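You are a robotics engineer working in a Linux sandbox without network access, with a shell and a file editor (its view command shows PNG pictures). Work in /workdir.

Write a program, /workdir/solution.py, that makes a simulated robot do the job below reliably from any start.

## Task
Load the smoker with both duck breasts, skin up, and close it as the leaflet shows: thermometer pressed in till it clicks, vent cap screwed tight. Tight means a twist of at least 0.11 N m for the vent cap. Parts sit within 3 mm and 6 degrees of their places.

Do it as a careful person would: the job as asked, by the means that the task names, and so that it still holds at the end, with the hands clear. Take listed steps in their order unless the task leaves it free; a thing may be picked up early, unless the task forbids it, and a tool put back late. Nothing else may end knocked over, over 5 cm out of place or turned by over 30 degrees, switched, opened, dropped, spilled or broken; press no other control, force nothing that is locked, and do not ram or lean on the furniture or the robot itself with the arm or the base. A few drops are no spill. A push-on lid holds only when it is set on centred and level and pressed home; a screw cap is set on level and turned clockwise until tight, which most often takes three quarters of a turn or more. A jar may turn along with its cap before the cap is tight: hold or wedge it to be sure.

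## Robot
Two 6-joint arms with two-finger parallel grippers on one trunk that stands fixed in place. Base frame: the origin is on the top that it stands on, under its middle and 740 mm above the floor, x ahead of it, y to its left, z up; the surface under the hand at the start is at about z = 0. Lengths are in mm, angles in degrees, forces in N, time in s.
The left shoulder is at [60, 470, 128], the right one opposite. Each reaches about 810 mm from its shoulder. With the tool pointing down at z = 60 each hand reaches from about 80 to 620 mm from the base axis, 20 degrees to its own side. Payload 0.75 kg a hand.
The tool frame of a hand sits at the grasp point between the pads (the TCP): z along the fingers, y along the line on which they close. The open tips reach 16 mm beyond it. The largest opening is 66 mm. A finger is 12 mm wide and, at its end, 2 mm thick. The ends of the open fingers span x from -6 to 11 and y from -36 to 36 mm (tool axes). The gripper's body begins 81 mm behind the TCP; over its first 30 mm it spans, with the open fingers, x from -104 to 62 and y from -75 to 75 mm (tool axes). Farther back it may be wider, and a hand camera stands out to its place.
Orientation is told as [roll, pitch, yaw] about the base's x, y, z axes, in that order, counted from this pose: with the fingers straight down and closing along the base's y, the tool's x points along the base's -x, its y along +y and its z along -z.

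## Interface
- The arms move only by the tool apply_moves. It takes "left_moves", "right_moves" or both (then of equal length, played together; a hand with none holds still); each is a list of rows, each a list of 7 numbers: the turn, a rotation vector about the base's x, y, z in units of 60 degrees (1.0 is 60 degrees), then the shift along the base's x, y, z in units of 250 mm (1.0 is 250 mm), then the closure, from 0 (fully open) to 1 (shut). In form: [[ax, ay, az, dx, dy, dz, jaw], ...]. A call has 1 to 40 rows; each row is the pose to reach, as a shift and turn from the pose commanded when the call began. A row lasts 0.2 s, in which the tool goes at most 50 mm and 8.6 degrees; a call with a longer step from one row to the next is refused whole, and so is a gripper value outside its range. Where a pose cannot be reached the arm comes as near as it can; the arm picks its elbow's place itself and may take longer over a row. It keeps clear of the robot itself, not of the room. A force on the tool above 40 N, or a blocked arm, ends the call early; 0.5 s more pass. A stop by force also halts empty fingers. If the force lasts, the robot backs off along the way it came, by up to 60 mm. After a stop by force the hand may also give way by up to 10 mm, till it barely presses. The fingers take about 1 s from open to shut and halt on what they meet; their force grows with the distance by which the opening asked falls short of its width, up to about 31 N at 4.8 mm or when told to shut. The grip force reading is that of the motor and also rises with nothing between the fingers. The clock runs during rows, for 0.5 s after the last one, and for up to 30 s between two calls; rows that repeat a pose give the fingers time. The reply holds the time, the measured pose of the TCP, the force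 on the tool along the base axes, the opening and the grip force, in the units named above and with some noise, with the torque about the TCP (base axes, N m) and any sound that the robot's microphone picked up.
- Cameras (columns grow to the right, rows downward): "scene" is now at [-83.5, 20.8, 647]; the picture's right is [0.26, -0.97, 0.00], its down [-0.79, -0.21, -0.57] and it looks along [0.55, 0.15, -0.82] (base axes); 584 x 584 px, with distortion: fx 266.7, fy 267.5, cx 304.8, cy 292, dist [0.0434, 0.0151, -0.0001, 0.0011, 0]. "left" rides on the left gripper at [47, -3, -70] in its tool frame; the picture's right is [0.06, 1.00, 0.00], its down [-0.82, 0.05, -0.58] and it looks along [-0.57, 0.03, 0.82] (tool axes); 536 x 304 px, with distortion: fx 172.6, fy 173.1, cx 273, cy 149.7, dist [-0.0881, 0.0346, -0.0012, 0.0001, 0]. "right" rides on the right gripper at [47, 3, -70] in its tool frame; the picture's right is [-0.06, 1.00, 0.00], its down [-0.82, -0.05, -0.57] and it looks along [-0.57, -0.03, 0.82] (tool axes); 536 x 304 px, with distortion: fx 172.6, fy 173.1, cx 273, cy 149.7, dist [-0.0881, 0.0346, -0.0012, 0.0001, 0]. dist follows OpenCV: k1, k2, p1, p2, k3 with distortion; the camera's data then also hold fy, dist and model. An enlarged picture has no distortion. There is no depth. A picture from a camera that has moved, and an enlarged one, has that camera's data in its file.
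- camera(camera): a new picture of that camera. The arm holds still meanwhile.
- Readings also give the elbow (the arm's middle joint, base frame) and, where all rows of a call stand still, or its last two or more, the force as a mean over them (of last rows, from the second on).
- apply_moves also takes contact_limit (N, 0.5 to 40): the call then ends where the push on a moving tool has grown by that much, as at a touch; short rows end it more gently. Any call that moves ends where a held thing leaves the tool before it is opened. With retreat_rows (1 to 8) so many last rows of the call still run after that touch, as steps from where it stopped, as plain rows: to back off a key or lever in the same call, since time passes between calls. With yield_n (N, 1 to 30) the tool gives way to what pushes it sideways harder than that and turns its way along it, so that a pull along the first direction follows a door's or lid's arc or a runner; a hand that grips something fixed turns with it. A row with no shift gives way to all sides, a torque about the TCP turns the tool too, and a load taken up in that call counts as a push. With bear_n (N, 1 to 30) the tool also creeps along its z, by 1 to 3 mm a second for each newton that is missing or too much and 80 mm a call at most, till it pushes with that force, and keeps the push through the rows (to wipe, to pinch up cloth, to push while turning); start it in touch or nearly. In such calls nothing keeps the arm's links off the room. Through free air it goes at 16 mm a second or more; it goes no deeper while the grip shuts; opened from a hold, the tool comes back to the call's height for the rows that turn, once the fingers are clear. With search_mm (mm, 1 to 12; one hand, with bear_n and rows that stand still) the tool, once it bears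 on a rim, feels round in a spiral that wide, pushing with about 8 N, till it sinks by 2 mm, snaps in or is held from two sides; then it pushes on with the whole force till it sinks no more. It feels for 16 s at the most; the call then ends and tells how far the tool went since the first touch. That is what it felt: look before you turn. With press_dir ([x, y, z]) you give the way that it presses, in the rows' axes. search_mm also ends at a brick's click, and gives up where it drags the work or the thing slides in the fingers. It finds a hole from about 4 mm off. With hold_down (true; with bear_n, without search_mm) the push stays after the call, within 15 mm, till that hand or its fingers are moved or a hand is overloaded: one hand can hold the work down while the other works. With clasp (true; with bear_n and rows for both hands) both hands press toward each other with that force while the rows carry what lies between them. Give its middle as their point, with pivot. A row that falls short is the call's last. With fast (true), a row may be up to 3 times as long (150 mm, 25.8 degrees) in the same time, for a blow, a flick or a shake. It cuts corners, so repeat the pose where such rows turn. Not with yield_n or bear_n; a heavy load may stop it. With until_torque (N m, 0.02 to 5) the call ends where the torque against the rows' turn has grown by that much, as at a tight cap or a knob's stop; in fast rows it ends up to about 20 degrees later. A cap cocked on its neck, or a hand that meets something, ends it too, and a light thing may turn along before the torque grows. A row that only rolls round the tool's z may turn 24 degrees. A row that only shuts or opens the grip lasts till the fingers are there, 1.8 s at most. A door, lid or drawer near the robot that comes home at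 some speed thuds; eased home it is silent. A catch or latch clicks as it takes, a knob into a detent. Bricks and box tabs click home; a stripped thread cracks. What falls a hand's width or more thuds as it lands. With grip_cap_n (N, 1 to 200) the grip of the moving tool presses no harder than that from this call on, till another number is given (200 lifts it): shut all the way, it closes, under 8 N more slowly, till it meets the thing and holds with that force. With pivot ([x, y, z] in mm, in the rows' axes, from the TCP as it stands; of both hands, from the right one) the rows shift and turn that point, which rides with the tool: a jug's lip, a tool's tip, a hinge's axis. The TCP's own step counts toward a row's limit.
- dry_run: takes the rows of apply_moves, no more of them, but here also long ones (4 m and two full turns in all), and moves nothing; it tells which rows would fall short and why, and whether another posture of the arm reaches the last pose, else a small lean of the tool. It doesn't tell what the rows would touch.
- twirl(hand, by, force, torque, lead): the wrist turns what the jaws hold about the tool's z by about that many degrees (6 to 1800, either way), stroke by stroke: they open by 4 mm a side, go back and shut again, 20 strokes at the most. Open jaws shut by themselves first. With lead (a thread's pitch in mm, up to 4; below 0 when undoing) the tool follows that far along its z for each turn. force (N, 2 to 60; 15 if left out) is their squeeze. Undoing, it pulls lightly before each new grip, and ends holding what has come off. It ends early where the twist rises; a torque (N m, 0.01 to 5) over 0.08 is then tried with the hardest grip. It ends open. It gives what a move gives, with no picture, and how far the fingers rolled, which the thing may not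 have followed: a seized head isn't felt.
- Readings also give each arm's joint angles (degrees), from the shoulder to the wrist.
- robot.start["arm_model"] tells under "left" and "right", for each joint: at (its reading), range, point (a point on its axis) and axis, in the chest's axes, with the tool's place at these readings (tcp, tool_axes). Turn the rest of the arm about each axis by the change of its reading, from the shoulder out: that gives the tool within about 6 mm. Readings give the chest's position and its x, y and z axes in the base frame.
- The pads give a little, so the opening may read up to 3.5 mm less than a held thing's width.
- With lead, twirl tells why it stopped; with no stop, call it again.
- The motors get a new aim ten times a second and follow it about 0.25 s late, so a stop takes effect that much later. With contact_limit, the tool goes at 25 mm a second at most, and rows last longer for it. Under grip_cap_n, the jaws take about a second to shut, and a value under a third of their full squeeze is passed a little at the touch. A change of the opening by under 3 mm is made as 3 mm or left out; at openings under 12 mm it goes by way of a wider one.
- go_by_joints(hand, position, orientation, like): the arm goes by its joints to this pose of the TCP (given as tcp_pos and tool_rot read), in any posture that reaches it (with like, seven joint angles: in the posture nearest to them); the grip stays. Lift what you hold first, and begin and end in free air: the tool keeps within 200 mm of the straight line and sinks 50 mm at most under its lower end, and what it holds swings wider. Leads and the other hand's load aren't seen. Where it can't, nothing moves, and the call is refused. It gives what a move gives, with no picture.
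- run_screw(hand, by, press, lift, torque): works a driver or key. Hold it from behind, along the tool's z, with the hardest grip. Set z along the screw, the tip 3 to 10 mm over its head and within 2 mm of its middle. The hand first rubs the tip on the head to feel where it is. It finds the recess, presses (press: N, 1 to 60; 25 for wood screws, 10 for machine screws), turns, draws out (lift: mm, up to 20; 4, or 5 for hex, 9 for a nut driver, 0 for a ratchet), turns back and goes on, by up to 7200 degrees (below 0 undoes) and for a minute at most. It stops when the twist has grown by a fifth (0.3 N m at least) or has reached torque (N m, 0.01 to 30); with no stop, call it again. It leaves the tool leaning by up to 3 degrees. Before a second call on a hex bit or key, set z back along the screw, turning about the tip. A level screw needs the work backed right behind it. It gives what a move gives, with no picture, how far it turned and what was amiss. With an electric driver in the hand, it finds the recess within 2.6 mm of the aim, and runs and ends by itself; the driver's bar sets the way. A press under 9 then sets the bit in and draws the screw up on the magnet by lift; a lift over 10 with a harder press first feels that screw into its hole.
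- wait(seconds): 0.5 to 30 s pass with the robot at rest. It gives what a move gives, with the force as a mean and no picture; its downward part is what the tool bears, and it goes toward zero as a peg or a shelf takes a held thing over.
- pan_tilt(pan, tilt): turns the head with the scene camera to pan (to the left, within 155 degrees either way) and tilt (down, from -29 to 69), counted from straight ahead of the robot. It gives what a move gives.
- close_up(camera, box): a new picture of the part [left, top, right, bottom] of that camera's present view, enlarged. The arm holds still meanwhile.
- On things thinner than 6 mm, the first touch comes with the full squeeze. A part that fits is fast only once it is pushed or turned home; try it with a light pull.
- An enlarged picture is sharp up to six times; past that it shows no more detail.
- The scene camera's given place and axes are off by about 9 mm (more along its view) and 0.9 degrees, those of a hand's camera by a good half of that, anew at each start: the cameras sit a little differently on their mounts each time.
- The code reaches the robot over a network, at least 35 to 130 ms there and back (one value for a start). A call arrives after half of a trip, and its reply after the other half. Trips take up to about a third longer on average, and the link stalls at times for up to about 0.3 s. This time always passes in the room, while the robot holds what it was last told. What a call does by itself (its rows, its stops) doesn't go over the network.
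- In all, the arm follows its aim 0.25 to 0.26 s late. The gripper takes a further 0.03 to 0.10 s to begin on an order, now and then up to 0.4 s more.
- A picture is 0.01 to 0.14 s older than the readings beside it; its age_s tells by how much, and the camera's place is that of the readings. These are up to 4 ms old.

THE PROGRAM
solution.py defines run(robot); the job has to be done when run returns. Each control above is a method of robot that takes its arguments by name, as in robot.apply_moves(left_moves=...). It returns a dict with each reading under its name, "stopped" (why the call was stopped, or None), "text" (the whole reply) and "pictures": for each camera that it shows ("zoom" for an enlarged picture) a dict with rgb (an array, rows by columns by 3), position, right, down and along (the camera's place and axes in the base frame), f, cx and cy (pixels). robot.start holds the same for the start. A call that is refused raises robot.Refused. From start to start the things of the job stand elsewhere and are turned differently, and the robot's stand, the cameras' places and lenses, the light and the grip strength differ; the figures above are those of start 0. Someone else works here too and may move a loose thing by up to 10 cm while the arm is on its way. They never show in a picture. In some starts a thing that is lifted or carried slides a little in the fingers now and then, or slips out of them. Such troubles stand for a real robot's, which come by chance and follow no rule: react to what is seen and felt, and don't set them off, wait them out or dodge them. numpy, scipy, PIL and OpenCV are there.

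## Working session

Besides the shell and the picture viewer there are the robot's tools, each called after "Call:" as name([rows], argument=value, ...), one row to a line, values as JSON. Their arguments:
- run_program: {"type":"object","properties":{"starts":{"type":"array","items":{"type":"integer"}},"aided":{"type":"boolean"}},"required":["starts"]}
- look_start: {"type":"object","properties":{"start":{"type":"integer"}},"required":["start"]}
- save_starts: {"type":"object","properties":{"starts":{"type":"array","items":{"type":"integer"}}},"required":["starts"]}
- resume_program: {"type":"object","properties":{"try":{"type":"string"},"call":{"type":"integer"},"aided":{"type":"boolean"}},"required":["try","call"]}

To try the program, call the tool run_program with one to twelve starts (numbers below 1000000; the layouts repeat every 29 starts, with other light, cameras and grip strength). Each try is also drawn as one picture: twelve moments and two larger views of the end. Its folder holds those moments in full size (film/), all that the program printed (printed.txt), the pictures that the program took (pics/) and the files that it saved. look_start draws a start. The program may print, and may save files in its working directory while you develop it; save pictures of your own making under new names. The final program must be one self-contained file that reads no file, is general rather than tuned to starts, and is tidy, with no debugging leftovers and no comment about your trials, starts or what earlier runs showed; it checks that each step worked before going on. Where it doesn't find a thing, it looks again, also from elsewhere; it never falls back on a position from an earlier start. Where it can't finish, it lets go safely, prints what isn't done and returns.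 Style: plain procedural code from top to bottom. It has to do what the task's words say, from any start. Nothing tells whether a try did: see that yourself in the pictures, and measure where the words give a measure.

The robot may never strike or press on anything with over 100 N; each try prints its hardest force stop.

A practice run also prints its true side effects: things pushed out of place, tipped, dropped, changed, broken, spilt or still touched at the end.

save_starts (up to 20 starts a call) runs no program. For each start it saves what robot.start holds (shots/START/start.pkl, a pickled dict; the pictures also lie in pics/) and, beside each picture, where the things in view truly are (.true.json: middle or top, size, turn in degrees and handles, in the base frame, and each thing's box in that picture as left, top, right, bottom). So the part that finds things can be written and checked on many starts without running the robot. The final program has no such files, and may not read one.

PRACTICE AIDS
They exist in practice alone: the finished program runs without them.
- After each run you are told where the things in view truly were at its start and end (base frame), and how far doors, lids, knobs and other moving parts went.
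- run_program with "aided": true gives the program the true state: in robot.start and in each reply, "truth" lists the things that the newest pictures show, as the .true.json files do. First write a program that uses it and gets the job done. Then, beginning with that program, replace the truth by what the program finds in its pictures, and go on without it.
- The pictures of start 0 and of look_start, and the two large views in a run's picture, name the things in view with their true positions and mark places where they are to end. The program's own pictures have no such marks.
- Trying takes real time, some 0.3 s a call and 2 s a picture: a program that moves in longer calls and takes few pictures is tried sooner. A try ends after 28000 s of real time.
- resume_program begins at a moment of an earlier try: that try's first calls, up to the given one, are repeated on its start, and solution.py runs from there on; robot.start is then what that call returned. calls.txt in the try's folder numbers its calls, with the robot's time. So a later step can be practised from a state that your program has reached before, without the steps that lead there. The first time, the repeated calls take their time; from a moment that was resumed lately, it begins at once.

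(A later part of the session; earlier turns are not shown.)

```bash
cd /workdir/dev; cat src/10_base.py src/20_shapes.py src/30_belief.py
```

```text
"""Loads the stovetop smoker and closes it in the order that its leaflet shows.

Parts are found by fitting their edges to the pictures. One Kalman filter holds the parts' poses
together with the errors of the arms and cameras, so every picture also calibrates the robot.
Lengths are in mm, angles in degrees, poses are 4 x 4 matrices.
"""
import itertools

import cv2
import numpy as np

HANDS = ('left', 'right')
PARTS = ('pan', 'cup', 'puck', 'tray', 'rack', 'duck1', 'duck2', 'lid', 'thermometer', 'cap')
state = {}
inv, norm = np.linalg.inv, np.linalg.norm


# ---------------------------------------------------------------- poses

def turn(x=0.0, y=0.0, z=0.0):
    T = np.eye(4)
    T[:3, :3] = cv2.Rodrigues(np.radians([x, y, z]))[0]
    return T


def shift(x=0.0, y=0.0, z=0.0):
    T = np.eye(4)
    T[:3, 3] = x, y, z
    return T


def twist(d):
    return shift(*d[:3]) @ turn(*d[3:])


def untwist(T):
    return np.r_[T[:3, 3], np.degrees(cv2.Rodrigues(T[:3, :3])[0].ravel())]


def apart(A, B):
    """The distance and the angle between two poses."""
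    d = untwist(inv(A) @ B)
    return norm(d[:3]), norm(d[3:])


def carry(T, points):
    return points @ T[:3, :3].T + T[:3, 3]


def unit(v):
    return v / (norm(v, axis=-1, keepdims=True) + 1e-9)


def tilt_of(T):
    return np.degrees(np.arccos(np.clip(T[2, 2], -1, 1)))


def yaw_of(T):
    return np.degrees(np.arctan2(T[1, 0] - T[0, 1], T[0, 0] + T[1, 1]))


DOWN = np.diag([-1.0, 1.0, -1.0, 1.0])


# ---------------------------------------------------------------- arms

SHOULDER = {'left': np.array([60.0, 470.0, 128.0]), 'right': np.array([60.0, -470.0, 128.0])}
WAITING = {hand: shift(260, SHOULDER[hand][1], 290) @ DOWN for hand in HANDS}
UPPER_ARM, FOREARM, HAND, ELBOW_BEND = 305.9, 300.0, 199.8, 11.3


def links(hand, q):
    """Poses of the elbow, the wrist and the tool."""
    elbow = shift(*SHOULDER[hand]) @ turn(z=q[0]) @ turn(y=q[1] + ELBOW_BEND) @ shift(z=UPPER_ARM)
    wrist = elbow @ turn(y=q[2] - ELBOW_BEND) @ shift(z=FOREARM) @ turn(z=q[3])
    return elbow, wrist, wrist @ turn(y=q[4]) @ turn(z=q[5]) @ shift(z=HAND)


def wrist_of(hand, T):
    """The place of the wrist, counted from the shoulder."""
    return T[:3, 3] - HAND * T[:3, 2] - SHOULDER[hand]


def joints(hand, T):
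    w = wrist_of(hand, T)
    span = np.clip(norm(w), 50, UPPER_ARM + FOREARM - 0.01)
    base = np.degrees(np.arctan2(w[1], w[0]))
    upper = np.degrees(np.arctan2(np.hypot(w[0], w[1]), w[2])
                       - np.arccos((UPPER_ARM ** 2 + span ** 2 - FOREARM ** 2) / (2 * UPPER_ARM * span)))
    bend = 180 - np.degrees(np.arccos((UPPER_ARM ** 2 + FOREARM ** 2 - span ** 2) / (2 * UPPER_ARM * FOREARM)))
    M = (turn(z=base) @ turn(y=upper + bend)).T @ T
    wrist = np.degrees([np.arctan2(M[1, 2], M[0, 2]), np.arccos(np.clip(M[2, 2], -1, 1)), np.arctan2(M[2, 1], -M[2, 0])])
    return np.r_[base, upper - ELBOW_BEND, bend + ELBOW_BEND, wrist]


def read_pose(reply, hand):
    roll, pitch, yaw = reply[hand + '_tool_rot']
    return shift(*reply[hand + '_tcp_pos']) @ turn(z=yaw) @ turn(y=pitch) @ turn(x=roll) @ DOWN


# ---------------------------------------------------------------- shapes
# A part's frame lies in the middle of its foot. A solid is (round, x, y, a, b, bottom, top, wall).
# An edge sample is a point, its direction and a radius: with a radius it is a rod's outline.

def block(a, b, bottom, top, wall=0.0, x=0.0, y=0.0):
    return False, x, y, a, b, bottom, top, wall


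def drum(r, bottom, top, wall=0.0, x=0.0, b=None):
    return True, x, 0.0, r, b or r, bottom, top, wall


def line(a, b, count, radius=0.0):
    a, b = np.array(a, float), np.array(b, float)
    t = (np.arange(count)[:, None] + 0.5) / count
    return np.c_[a + t * (b - a), np.tile(unit(b - a), (count, 1)), np.full(count, radius)]


def rod(a, b, count, radius):
    return np.vstack([line(a, b, count, radius), line(b, a, count, radius)])


def oval(a, z, count=36, x=0.0, b=None, power=2.0, radius=0.0):
    b = b or a
    t = np.linspace(0, 2 * np.pi, 721)
    curve = np.c_[np.cos(t), np.sin(t)]
    curve = curve / (abs(curve) ** power).sum(1, keepdims=True) ** (1 / power) * [a, b]
    length = np.r_[0, np.cumsum(norm(np.diff(curve, axis=0), axis=1))]
    i = np.searchsorted(length, (np.arange(count) + 0.5) / count * length[-1])
    return np.c_[curve[i] + [x, 0], np.full(count, z), unit(curve[i + 1] - curve[i - 1]), np.zeros(count), np.full(count, radius)]


def frame(a, b, z, radius=0.0, corner=10.0):
    sides = [line((s * (corner - a), -s * b, z), (s * (a - corner), -s * b, z), 18, radius) for s in (1, -1)]
    ends = [line((s * a, s * (corner - b), z), (s * a, s * (b - corner), z), 14, radius) for s in (1, -1)]
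    return np.vstack(sides + ends)


def bead(a, b, top, radius):
    return np.vstack([frame(a - radius, b - radius, top - radius, s * radius) for s in (1, -1)])


def bends(a, b, z, corner, radius):
    arcs = np.vstack([oval(corner, z, 12, radius=s * radius) for s in (1, -1)])
    arcs[:, :2] += np.sign(arcs[:, :2]) * [a - corner, b - corner]
    return arcs


def upright(r, bottom, top, count=4, x=0.0, y=0.0):
    return rod((x, y, bottom), (x, y, top), count, r)


VENT, GROMMET = -88.3, 98.5
ROUND = ('cup', 'puck', 'cap', 'thermometer')
SOLIDS = {
    'pan': [block(119.8, 82.3, 0, 92.8, 2.4), block(118, 80, 0, 4), drum(33, 4, 9, 4.2),
            *[block(8.4, 79, 4, 30.2, x=s * 108.8) for s in (1, -1)],
            *[block(10.8, 33.7, 74.4, 79.5, x=s * 130.8) for s in (1, -1)]],
    'cup': [drum(28, 0, 15.5, 3.2), drum(26, 0, 5)],
    'puck': [drum(23.4, 0, 19)],
    'tray': [block(112.8, 75.1, 0, 11.5, 2.2), block(112, 74, 0, 3), drum(8.8, 3, 20)],
    'rack': [block(5, 22, 46, 56)],
    'duck': [drum(27, 4, 13.5, b=60.3), drum(22, 0, 19, b=53), drum(14, 19, 26, b=40)],
    'lid': [block(120, 82.5, 7, 10.7), block(116, 78.5, 0, 7), drum(18.3, 21.5, 36), drum(9, 10, 22), drum(10.5, 10, 25, 3.7, VENT),
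            drum(10, 10, 16, 7, GROMMET)],
    'cap': [drum(15.8, 0, 16.7)],
    'thermometer': [drum(22, 39, 49.7), drum(9, 33, 39), drum(2.4, 2, 33)],
    'holder': [drum(13, 0, 34)],
}
EDGES = {
    'pan': [bead(120, 82.5, 94, 1.3), bends(118.7, 81.2, 92.7, 6.8, 1.3), frame(120, 82.5, 0), frame(100.4, 79.6, 4),
            oval(28.8, 4), oval(28.8, 8), oval(33, 4), oval(33, 10.5),
            *[line((s * x, -60, 30.2), (s * x, 60, 30.2), 14) for s in (1, -1) for x in (100.2, 116.7)],
            *[rod((s * 140.3, -30, 76.9), (s * 140.3, 30, 76.9), 8, 2.3) for s in (1, -1)],
            *[rod((s * 124, y, 76.9), (s * 139, y, 76.9), 6, 2.3) for s in (1, -1) for y in (32.4, -32.4)]],
    'cup': [oval(28, 15.7), oval(24.5, 14.9), oval(24.5, 5), oval(28, 0), upright(28, 1, 15)],
    'puck': [oval(23.4, 19), oval(23.4, 0), upright(23.4, 1, 18)],
    'tray': [bead(113, 75.3, 12.8, 1.3), frame(109.7, 72, 3.5), frame(112.6, 74.9, 0),
             oval(7.8, 20, 20, radius=1), oval(8.8, 3, 20), upright(8.8, 4, 19)],
    'rack': [bead(101.4, 65.6, 25.3, 2), rod((0, -20, 51.3), (0, 20, 51.3), 12, 5.7),
             *[rod((x, -55, 23.3), (x, 55, 23.3), 4, 1.3) for x in (np.arange(10) - 4.5) * 18.2],
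             *[upright(2, 2, 19, 3, x, y) for x in (-99, 99) for y in (-55, 55)]],
    'duck': [oval(27.3, 13.5, 72, b=60.6, power=2.4), oval(27.3, 5.3, 40, b=60.6, power=2.4)],
    'lid': [frame(120, 82.5, 10.7), frame(120, 82.5, 7), oval(16.5, 35.3, 28, radius=2), oval(18.5, 21.8, 28), upright(18.5, 23, 34),
            oval(10.6, 25, 16, VENT), oval(6.7, 25.3, 16, VENT), oval(10.6, 10.7, 16, VENT),
            oval(10.1, 17, 16, GROMMET), oval(2.7, 16, 10, GROMMET), oval(10, 10.7, 16, GROMMET)],
    'cap': [oval(15.8, 16.7), oval(15.8, 0), upright(15.8, 1, 15)],
    'thermometer': [oval(22, 49.7), oval(22, 39), oval(19.8, 50), upright(22, 40, 49, 3), oval(9, 33, 16), upright(2.45, 6, 31, 10)],
    'holder': [oval(13, 34, 24), oval(13, 0, 24), upright(13, 2, 32, 8)],
}
EDGES = {kind: np.vstack(pieces) for kind, pieces in EDGES.items()}


def kind_of(name):
    return name.rstrip('12')


def middle_of(kind):
    return np.array([0, 0, (EDGES[kind][:, 2].min() + EDGES[kind][:, 2].max()) / 2])


def size_of(kind):
    return norm(EDGES[kind][:, :3] - middle_of(kind), axis=1).max()


def finger_edges(width):
    pairs = (((7, 0, 16.3), (-1.3, 0, 16), 6), ((7.3, 1.6, 16.3), (12.9, 13.4, -10.9), 14), ((-2.4, 0, 15.9), (-17.2, 4.1, -24.9), 14))
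    return np.vstack([line(*[(x, s * (width / 2 + y), z) for x, y, z in (a, b)], count) for s in (1, -1) for a, b, count in pairs])


FINGER = np.array([(8.1, 0, 16.3), (-2.4, 0, 16), (7.3, 1.6, 16.3), (-2.4, 1.6, 16), (12.9, 13.4, -11), (-11, 13.4, -11),
                   (20, 22, -50), (-26, 22, -50), (20, 6, -50), (-26, 6.6, -50), (18, 24, -64), (18, 6, -64)])
CARRIAGE = np.array([(30, 12, -45), (30, 60, -45), (0, 25, -55), (0, 60, -55)])


def fingers(width, shape=FINGER):
    return [(shape + [0, width / 2, 0]) * [1, s, 1] for s in (1, -1)]


GRIPPER = [block(30, 75, -112, -81), block(26, 23, -140, -81, x=-80), block(10, 10, -92, -66, x=53), block(36, 32, -200, -112)]
BALL = unit(np.array([p for p in itertools.product((-1.0, 0.0, 1.0), repeat=3) if any(p)]))


def corners(solid):
    _, x, y, a, b, bottom, top, _ = solid
    return np.array(list(itertools.product((x - a, x + a), (y - b, y + b), (bottom, top))))


def grown(solids, by):
    return [(is_round, x, y, a + by, b + by, bottom - by, top + by, wall and wall + 2 * by)
            for is_round, x, y, a, b, bottom, top, wall in solids]


def distance(solids, points):
    """How far points are from the solids; below zero inside them."""
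    least = np.full(len(points), np.inf)
    for is_round, x, y, a, b, bottom, top, wall in solids:
        flat = abs(points[:, :2] - [x, y])
        side = (norm(flat / [a, b], axis=1) - 1) * min(a, b) if is_round else (flat - [a, b]).max(1)
        side = np.maximum(side, -side - wall) if wall else side
        least = np.minimum(least, np.maximum(side, np.maximum(bottom - points[:, 2], points[:, 2] - top)))
    return least


def passage(is_round, a, b, start, ray):
    """Where rays enter and leave an upright prism of endless height, as fractions of their length."""
    o, d = start[:2] / [a, b], ray[:, :2] / [a, b]
    if is_round:
        square = (d * d).sum(1) + 1e-12
        middle = -(d @ o) / square
        half = np.sqrt(np.maximum(middle ** 2 - (o @ o - 1) / square, 0))
        return middle - half, middle + half
    near, far = (-np.sign(d + 1e-12) - o) / (d + 1e-12), (np.sign(d + 1e-12) - o) / (d + 1e-12)
    return near.max(1), far.min(1)


def hidden(solids, eye, points):
    """Which points the solids hide from the eye."""
    ray = points - eye
    depth = np.zeros(len(points))
    for is_round, x, y, a, b, bottom, top, wall in solids:
        start = eye - [x, y, 0]
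        levels = (np.array([[bottom + 0.3], [top - 0.3]]) - eye[2]) / (ray[:, 2] + 1e-9)
        low, high = np.maximum(levels.min(0), 0), np.minimum(levels.max(0), 1)
        for sign, inset in ((1, 0.3), (-1, wall - 0.3))[:2 if wall else 1]:
            enter, leave = passage(is_round, a - inset, b - inset, start, ray)
            depth += sign * np.maximum(np.minimum(leave, high) - np.maximum(enter, low), 0)
    return depth * norm(ray, axis=1) > 0.6


def outline(edges, eye):
    """The points and directions of edge samples as seen from the eye."""
    points, along, radius = edges[:, :3], edges[:, 3:6], edges[:, 6:]
    back = eye - points
    back = back - along * (back * along).sum(1, keepdims=True)
    lean = np.clip(abs(radius) / norm(back, axis=1, keepdims=True), 0, 1)
    return points + radius * np.sqrt(1 - lean ** 2) * unit(np.cross(along, back)) + abs(radius) * lean * unit(back), along


# ---------------------------------------------------------------- belief
# An arm's errors are its joints' offsets, their play, their sag under its own weight, their sag under
# a load and its base's place.

PLAY = np.array([0.25, 0.15, 0.2, 0.25, 0.25, 0.15])
PLAY_TRAVEL = np.array([1.5, 8.0, 8.0, 1.5, 2.0, 2.0])
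SPREAD = {**{hand: np.r_[0.9, 0.9, 0.9, 2.2, 2.2, 2.2, PLAY, 0.5, 0.5, 0.4, 0.4, 0.0, 1.5, 1.5, 1.0] for hand in HANDS},
          **{hand + ' camera': np.r_[4.5, 4.5, 4.5, 0.4, 0.4, 0.4] for hand in HANDS},
          'scene camera': np.r_[5.0, 5.0, 10.0, 0.7, 0.7, 0.7],
          **{name: np.ones(6) for name in PARTS}}
ENDS = np.cumsum([len(spread) for spread in SPREAD.values()])
SLOT = {name: np.arange(end - len(spread), end) for (name, spread), end in zip(SPREAD.items(), ENDS)}
FIT_NOISE = np.array([0.25, 0.25, 0.3, 0.15, 0.15, 0.1])


def camera_pose(picture):
    T = shift(*picture['position'])
    u, _, v = np.linalg.svd(np.array([picture['right'], picture['down'], picture['along']]).T)
    T[:3, :3] = u @ v
    return T


def begin(robot):
    """Set up the state, in which no part is known yet."""
    start = robot.start
    state.clear()
    state.update(robot=robot, reply=start, lens=start['pictures'], head=camera_pose(start['pictures']['scene']),
                 errors=np.zeros(ENDS[-1]), cover=np.diag(np.concatenate(list(SPREAD.values())) ** 2),
                 poses={}, parent={}, fitted=set(), fallen=set(), fixtures={}, heard=[], failures=[], tried=[], setbacks=0, before=None,
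                 aim=np.zeros(2), random=np.random.default_rng(0),
                 drive={hand: dict(jaw=0.0, weight=0.0, emptied=False, rub=np.ones(6)) for hand in HANDS},
                 q={hand: joints(hand, read_pose(start, hand)) for hand in HANDS},
                 mount={hand: inv(read_pose(start, hand)) @ camera_pose(start['pictures'][hand]) for hand in HANDS})


def joint_errors(hand, q, errors):
    """By how much the true joint angles differ from the readings q."""
    e = errors[SLOT[hand]]
    elbow, wrist, tool = links(hand, q)
    outward = np.array([np.cos(np.radians(q[0])), np.sin(np.radians(q[0])), 0])
    weight = np.cross(tool[:3, 2], [0, 0, -1])
    wrist_levers = [weight @ wrist[:3, 2], weight @ wrist[:3, 1]]
    reaches = [(a[:3, 3] - b) @ outward / 300 for a, b in ((wrist, SHOULDER[hand]), (tool, SHOULDER[hand]), (tool, elbow[:3, 3]))]
    sag = e[12:16] * [reaches[0] - 1.3, reaches[2] - 1, *wrist_levers] + e[16] * np.r_[reaches[1:], 2 * np.array(wrist_levers)]
    return e[:6] + e[6:12] + np.r_[0, sag, 0]


def where(name, errors=None):
    """The believed true pose of a hand, a camera or a part."""
    errors = state['errors'] if errors is None else errors
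    e = errors[SLOT[name]]
    if name in HANDS:
        q = state['q'][name]
        return shift(*e[17:]) @ links(name, q + joint_errors(name, q, errors))[2]
    if name == 'scene camera':
        return state['head'] @ twist(e)
    if name.endswith('camera'):
        hand = name.split()[0]
        return where(hand, errors) @ state['mount'][hand] @ twist(e)
    own = state['poses'][name] @ twist(e)
    return where(state['parent'][name], errors) @ own if state['parent'][name] else own


def centre(name):
    return carry(where(name), middle_of(kind_of(name)))


def holder(name):
    return state['parent'].get(name) if state['parent'].get(name) in HANDS else None


def load_of(hand):
    return [name for name in state['poses'] if holder(name) == hand]


def lineage(name):
    """A thing and all that carries it."""
    parent = name.split()[0] if name.endswith('camera') else state['parent'].get(name)
    return {name} | (lineage(parent) if parent in SLOT else set())


def forget(slots):
    state['errors'][slots] = state['cover'][slots] = state['cover'][:, slots] = 0


def loosen(name, spread):
    """Trust a part's pose less: along its carrier's axes, and about the fingertips if it is held."""
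    own = state['poses'][name]
    pivot = shift(z=8) if holder(name) else shift(*own[:3, 3])
    root = np.array([untwist(inv(own) @ pivot @ twist(d) @ inv(pivot) @ own) for d in np.diag(spread) / 100]).T * 100
    state['cover'][np.ix_(SLOT[name], SLOT[name])] += root @ root.T


def set_part(name, T, spread, parent=None):
    """Believe anew that a part is at T: in a hand, on another part or loose."""
    if holder(name):
        expect_load(holder(name), 0.0)
    state['poses'][name] = inv(where(parent)) @ T if parent else T
    state['parent'][name] = parent
    forget(SLOT[name])
    loosen(name, spread)


def expect_load(hand, weight):
    """Believe that an arm sags under this weight (N)."""
    slot = SLOT[hand][16]
    forget(slot)
    state['errors'][slot], state['cover'][slot, slot], state['drive'][hand]['weight'] = 0.04 * weight, (0.024 * weight) ** 2, weight


def note_joints(hand, q):
    """Take in new readings. A joint's play is forgotten as it moves."""
    keep = np.exp(-abs(q - state['q'][hand]) / PLAY_TRAVEL)
    i = SLOT[hand][6:12]
    state['q'][hand] = q
    state['errors'][i] *= keep
    state['cover'][i] *= keep[:, None]
    state['cover'][:, i] *= keep
    state['cover'][i, i] += (1 - keep ** 2) * PLAY ** 2


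def relation(viewer, name):
    """The pose of one thing in the frame of another, and its derivative by the errors."""
    T = inv(where(viewer)) @ where(name)
    slope = np.zeros((6, ENDS[-1]))
    for key in lineage(viewer) ^ lineage(name):
        for i in SLOT[key]:
            errors = state['errors'].copy()
            errors[i] += 0.1
            slope[:, i] = untwist(inv(T) @ inv(where(viewer, errors)) @ where(name, errors)) / 0.1
    return T, slope


def learn(slope, root, change, precision):
    """Take in a fit, which is told in units of its prior's spread (root)."""
    gain = state['cover'] @ slope.T @ inv(root).T
    state['errors'] += gain @ change
    state['cover'] -= gain @ (np.eye(6) - inv(precision)) @ gain.T
    for name in state['poses']:
        state['poses'][name] = state['poses'][name] @ twist(state['errors'][SLOT[name]])
        state['errors'][SLOT[name]] = 0


def assume_level(name, carrier, z):
    """Believe that a part rests level at this height on its carrier."""
    T, slope = relation(carrier, name)
    root = np.linalg.cholesky(slope @ state['cover'] @ slope.T + np.eye(6) * 1e-3)
    spread = np.array([1e3, 1e3, 0.4, 0.25, 0.25, 1e3])
    miss = untwist(inv(T) @ shift(*T[:2, 3], z) @ turn(z=yaw_of(T))) / spread
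    weight = root / spread[:, None]
    precision = np.eye(6) + weight.T @ weight
    learn(slope, root, np.linalg.solve(precision, weight.T @ miss), precision)
```

```bash
cd /workdir/dev; cat src/40_fit.py
```

```text
# ---------------------------------------------------------------- fitting edges to pictures

FAR = 1e4


def project(picture, points):
    return points[..., :2] / np.maximum(points[..., 2:], 1) * picture['f'] + [picture['cx'], picture['cy']]


def gradients(picture):
    if 'gradients' not in picture:
        image = cv2.GaussianBlur(np.log(picture['rgb'].astype(np.float32) + 20), (0, 0), 0.9)
        picture['gradients'] = cv2.Sobel(image, -1, 1, 0, scale=1 / 8), cv2.Sobel(image, -1, 0, 1, scale=1 / 8)
    return picture['gradients']


def robot_mask(picture, camera, covers=()):
    """For each pixel, from which depth on the robot or these clouds of points fill it."""
    mask, lumps = np.full(picture['rgb'].shape[:2], FAR, np.float32), list(covers)
    view = inv(where(camera + ' camera'))
    for hand in HANDS:
        tool = where(hand)
        width = state['reply'][hand + '_width']
        lumps += [carry(tool, finger) for finger in fingers(width) + fingers(width, CARRIAGE)]
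        if hand != camera:
            elbow, wrist, _ = links(hand, state['q'][hand])
            bones = SHOULDER[hand] * [1, 1, 0], SHOULDER[hand], elbow[:3, 3], wrist[:3, 3], carry(tool, np.array([0, 0, -130]))
            lumps += [carry(tool, corners(solid)) for solid in GRIPPER]
            lumps += [np.vstack([a + BALL * r, b + BALL * r]) for a, b, r in zip(bones, bones[1:], (70, 45, 48, 48))]
    for points in sorted((carry(view, lump) for lump in lumps), key=lambda points: -points[:, 2].min()):
        ahead = points[points[:, 2] > 5]
        if len(ahead) > 2:
            cv2.fillConvexPoly(mask, cv2.convexHull(np.clip(project(picture, ahead), -2e4, 2e4).astype(np.int32)), points[:, 2].min())
    return cv2.erode(mask, np.ones((7, 7), np.uint8))


def towel_in(image, cell):
    """Where an image of log colours, with pixels of about this size, shows the striped blue towel."""
    towel = (shade(image, 'blue') > 0.5).astype(np.uint8)
    for operation, size in ((cv2.MORPH_OPEN, 6), (cv2.MORPH_CLOSE, 18)):
        towel = cv2.morphologyEx(towel, operation, np.ones((int(size / cell) | 1,) * 2, np.uint8))
    return towel > 0


def add_mask(picture, camera):
    """Mark what the robot and the towel hide in a picture."""
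    if 'mask' not in picture:
        picture['mask'] = robot_mask(picture, camera) * ~towel_in(np.log(cv2.blur(picture['rgb'], (5, 5)) + np.float32(20)), 0.7)


def edge_candidates(picture, pixels, normals, reach):
    """The strongest edges across each sample: their offsets in pixels and their weights."""
    steps = np.arange(-reach - 1, reach + 2)
    tangents = normals[:, ::-1] * [1, -1]
    gx = gy = 0
    for side in (-2, 0, 2):
        grid = ((pixels + side * tangents)[:, None] + steps[:, None] * normals[:, None]).astype(np.float32)
        gx, gy = (g + cv2.remap(image, grid, None, cv2.INTER_LINEAR) / 3 for g, image in zip((gx, gy), gradients(picture)))
    across, along = (norm(gx * v[:, :1, None] + gy * v[:, 1:, None], axis=2) / 1.73 for v in (normals, tangents))
    a, b, c = across[:, :-2], across[:, 1:-1], across[:, 2:]
    strength = np.where((b > a) & (b >= c), np.maximum(b - 2 * along[:, 1:-1], 0), 0)
    offsets = steps[1:-1] + np.clip(0.5 * (a - c) / np.minimum(a - 2 * b + c, -1e-9), -0.5, 0.5)
    best = np.argsort(-strength, 1)[:, :8]
    strength = np.take_along_axis(strength, best, 1)
    return np.take_along_axis(offsets, best, 1), strength ** 2 / (strength ** 2 + 0.015 ** 2)


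def guesses(slopes, offsets, weights, blur, start, count=600):
    """Likely pose changes, each grown from a few edges drawn at random."""
    random, rows = state['random'], np.arange(count)
    mean, cover = np.tile(-start, (count, 1)), np.tile(np.eye(6), (count, 1, 1))
    odds = weights.max(1) + 1e-6
    for _ in range(10):
        i = random.choice(len(slopes), count, p=odds / odds.sum())
        gain = np.einsum('hab,hb->ha', cover, slopes[i])
        variance = (gain * slopes[i]).sum(1) + blur ** 2
        miss = offsets[i] - (slopes[i] * mean).sum(1, keepdims=True)
        merit = np.log(weights[i] + 1e-9) - 0.5 * miss ** 2 / variance[:, None] + random.gumbel(size=miss.shape)
        k = merit.argmax(1)
        trust = (merit[rows, k] > -3.5) / variance
        mean += gain * (miss[rows, k] * trust)[:, None]
        cover -= gain[:, :, None] * gain[:, None] * trust[:, None, None]
    some = slice(None, None, max(1, len(slopes) // 150))
    miss = offsets[some] - (mean @ slopes[some].T)[:, :, None]
    support = (weights[some] * np.exp(-0.5 * (miss / (1.5 * blur)) ** 2)).max(2).sum(1) * some.step
    return list(mean[np.argsort(((mean + start) ** 2).sum(1) - support)[:12]])


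def polish(slopes, offsets, weights, blur, start, change):
    """Refine a pose change by weighted least squares: (merit, change, each sample's support, precision)."""
    rows = np.arange(len(slopes))
    for _ in range(6):
        miss = offsets - (slopes @ change)[:, None]
        match = weights * np.exp(-0.5 * (miss / blur) ** 2)
        k = match.argmax(1)
        support = match[rows, k]
        pull = slopes.T * support / (2 * blur) ** 2
        precision = pull @ slopes + np.eye(6)
        change = change + np.linalg.solve(precision, pull @ miss[rows, k] - change - start)
    return support.sum() - ((change + start) ** 2).sum(), change, support, precision


def samples(picture, edges, solids, screens, T):
    """The edge samples of a thing at T (camera frame) that the picture shows: points, pixels and normals."""
    eye = inv(T)[:3, 3]
    points, along = outline(edges, eye)
    seen = carry(T, points)
    pixels = project(picture, seen)
    size = np.array(picture['rgb'].shape[1::-1])
    ok = (seen[:, 2] > 20) & (pixels > 3).all(1) & (pixels < size - 4).all(1) & ~hidden(solids, eye, points)
    for other_solids, other in screens:
        ok &= ~hidden(other_solids, inv(other)[:3, 3], carry(inv(other), seen))
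    if 'mask' in picture:
        ok[ok] = picture['mask'][pixels[ok, 1].astype(int), pixels[ok, 0].astype(int)] > seen[ok, 2]
    tangents = unit(project(picture, carry(T, points[ok] + 0.2 * along[ok])) - pixels[ok])
    return points[ok], pixels[ok], tangents[:, ::-1] * [-1, 1]


def shares(pixels, spacing):
    """Weights of samples, which are less where they crowd together in the picture. Their mean is one."""
    weights = 1 / np.exp(-((pixels[:, None] - pixels) ** 2).sum(2) / spacing ** 2).sum(1)
    return weights / weights.mean()


def fit(views, T, root, solids=(), screens=(), rounds=((True, 2.5), (True, 1.6), (False, 1.2), (False, 0.9))):
    """Fit a thing near T to views (picture, edges). Gives its change, that one's precision and each sample's support."""
    total, precision, support = np.zeros(6), np.eye(6), np.zeros(0)
    for wide, blur in rounds:
        now = T @ twist(root @ total)
        found = []
        for picture, edges in views:
            points, pixels, normals = samples(picture, edges, solids, screens, now)
            if len(points) >= 8:
                moved = [project(picture, carry(T @ twist(root @ (total + step)), points)) for step in np.eye(6) * 0.02]
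                slopes = ((np.array(moved) - pixels) * normals).sum(2).T / 0.02
                scale = picture['f'] / carry(now, points)[:, 2:]
                grain = np.hypot(1, 0.22 * scale)
                reach = int(min(60, 2.5 * norm(slopes, axis=1).mean() * wide + 5 * grain.mean()))
                offsets, weights = edge_candidates(picture, pixels, normals, reach)
                found.append((slopes / grain, offsets / grain, weights, shares(pixels, 3 * scale.mean())))
        if not found:
            return np.zeros(6), np.eye(6), np.zeros(0)
        *data, share = (np.concatenate(column) for column in zip(*found))
        trials = [np.zeros(6)] + (guesses(*data, blur, total) if wide else [])
        _, change, support, precision = max((polish(*data, blur, total, trial) for trial in trials), key=lambda result: result[0])
        total, support = total + change, support * share
    return total, precision, support


def snap(camera, box=None):
    """A new picture without distortion, of the whole view or a part of it."""
    height, width = state['lens'][camera]['rgb'].shape[:2]
    box = np.clip(box if box is not None else [0, 0, width, height], 0, [width, height] * 2)
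    picture = dict(state['robot'].close_up(camera=camera, box=[int(v) for v in box])['pictures']['zoom'])
    if camera == 'scene':
        state['head'] = camera_pose(picture)
    return picture


def snap_around(camera, points, margin):
    """A picture that is enlarged round these points."""
    lens = state['lens'][camera]
    size = np.array(lens['rgb'].shape[1::-1])
    seen = carry(inv(where(camera + ' camera')), (points[:, None] + BALL * margin).reshape(-1, 3))
    pixels = np.clip(project(lens, seen), 0, size)
    low, high = pixels.min(0), pixels.max(0)
    half = size / 2 * np.clip(((high - low) / size).max(), 1 / 6, 1)
    middle = np.clip((low + high) / 2, half, size - half)
    return snap(camera, np.r_[middle - half, middle + half])


def screens_for(name, viewer):
    """The other parts, which may hide this one. Held ones count as larger, since their places are less sure."""
    view = inv(where(viewer))
    return [(grown(SOLIDS[kind_of(other)], 2.5 * bool(holder(other))), view @ where(other)) for other in state['poses'] if other != name]


def measure(picture, camera, name):
    """Fit a part to a picture and believe the result if its edges are there. Gives None if it is out of sight."""
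    viewer, kind = camera + ' camera', kind_of(name)
    add_mask(picture, camera)
    T, slope = relation(viewer, name)
    root = np.linalg.cholesky(slope @ state['cover'] @ slope.T + np.diag(FIT_NOISE ** 2))
    change, precision, support = fit([(picture, EDGES[kind])], T, root, SOLIDS[kind], screens_for(name, viewer))
    tight = norm(root[:2]) < 2.5
    if len(support) < 10:
        return None
    if support.mean() < (0.35 if norm(change) < 1.3 and tight else 0.42) + 4 / len(support) or norm(change) > 5.5:
        return False if len(support) >= 30 else None
    learn(slope, root, change, precision)
    return True


def look(camera, *names):
    """Look at parts with a camera, and tell for each whether it is about where it was expected."""
    picture = snap_around(camera, np.vstack([carry(where(name), EDGES[kind_of(name)][::4, :3]) for name in names]), 18)
    answers = []
    for name in names:
        seen = measure(picture, camera, name)
        if seen is False:
            cover = state['cover'].copy()
            loosen(name, [4, 0.3, 4, 1, 9, 3] if holder(name) else [5, 5, 0, 0, 0, 3] if name == 'pan' else [5, 5, 3, 3, 3, 4])
            seen = measure(picture, camera, name)
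            if not (seen or holder(name)):
                state['cover'] = cover
        answers.append(seen)
    return answers


def level_places(camera, name):
    """Where one new picture alone puts a part that rests level in the pan: a list of that place, empty if it isn't seen."""
    viewer = camera + ' camera'
    picture = snap_around(camera, carry(where('pan'), EDGES['pan'][::4, :3]), 18)
    add_mask(picture, camera)
    own = inv(where('pan')) @ where(name)
    own, poses = shift(*own[:2, 3], SEATS[kind_of(name)][2]) @ turn(z=yaw_of(own)), []
    for part, spread in (('pan', [1.5, 1.5, 1, 0.3, 0.3, 0.5]), (name, [2, 2, 0.3, 0.2, 0.2, 1.5])):
        T, kind = poses[0] @ own if poses else inv(where(viewer)) @ where('pan'), kind_of(part)
        change, _, support = fit([(picture, EDGES[kind])], T, np.diag(spread), SOLIDS[kind], screens_for(part, viewer))
        if len(support) < 20 or support.mean() < 0.42:
            return []
        poses.append(T @ twist(spread * change))
    return [(inv(poses[0]) @ poses[1])[:2, 3]]


def measure_fingers(hand, views):
    T, slope = relation(hand + ' camera', hand)
    root = np.linalg.cholesky(slope @ state['cover'] @ slope.T + np.diag(FIT_NOISE ** 2) / 4)
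    change, precision, support = fit(views, T, root, rounds=((True, 4), (True, 2.5), (True, 1.5), (False, 1.2), (False, 0.9)))
    if support.mean() < 0.6:
        return False
    learn(slope, root, change, precision)
    return True
```

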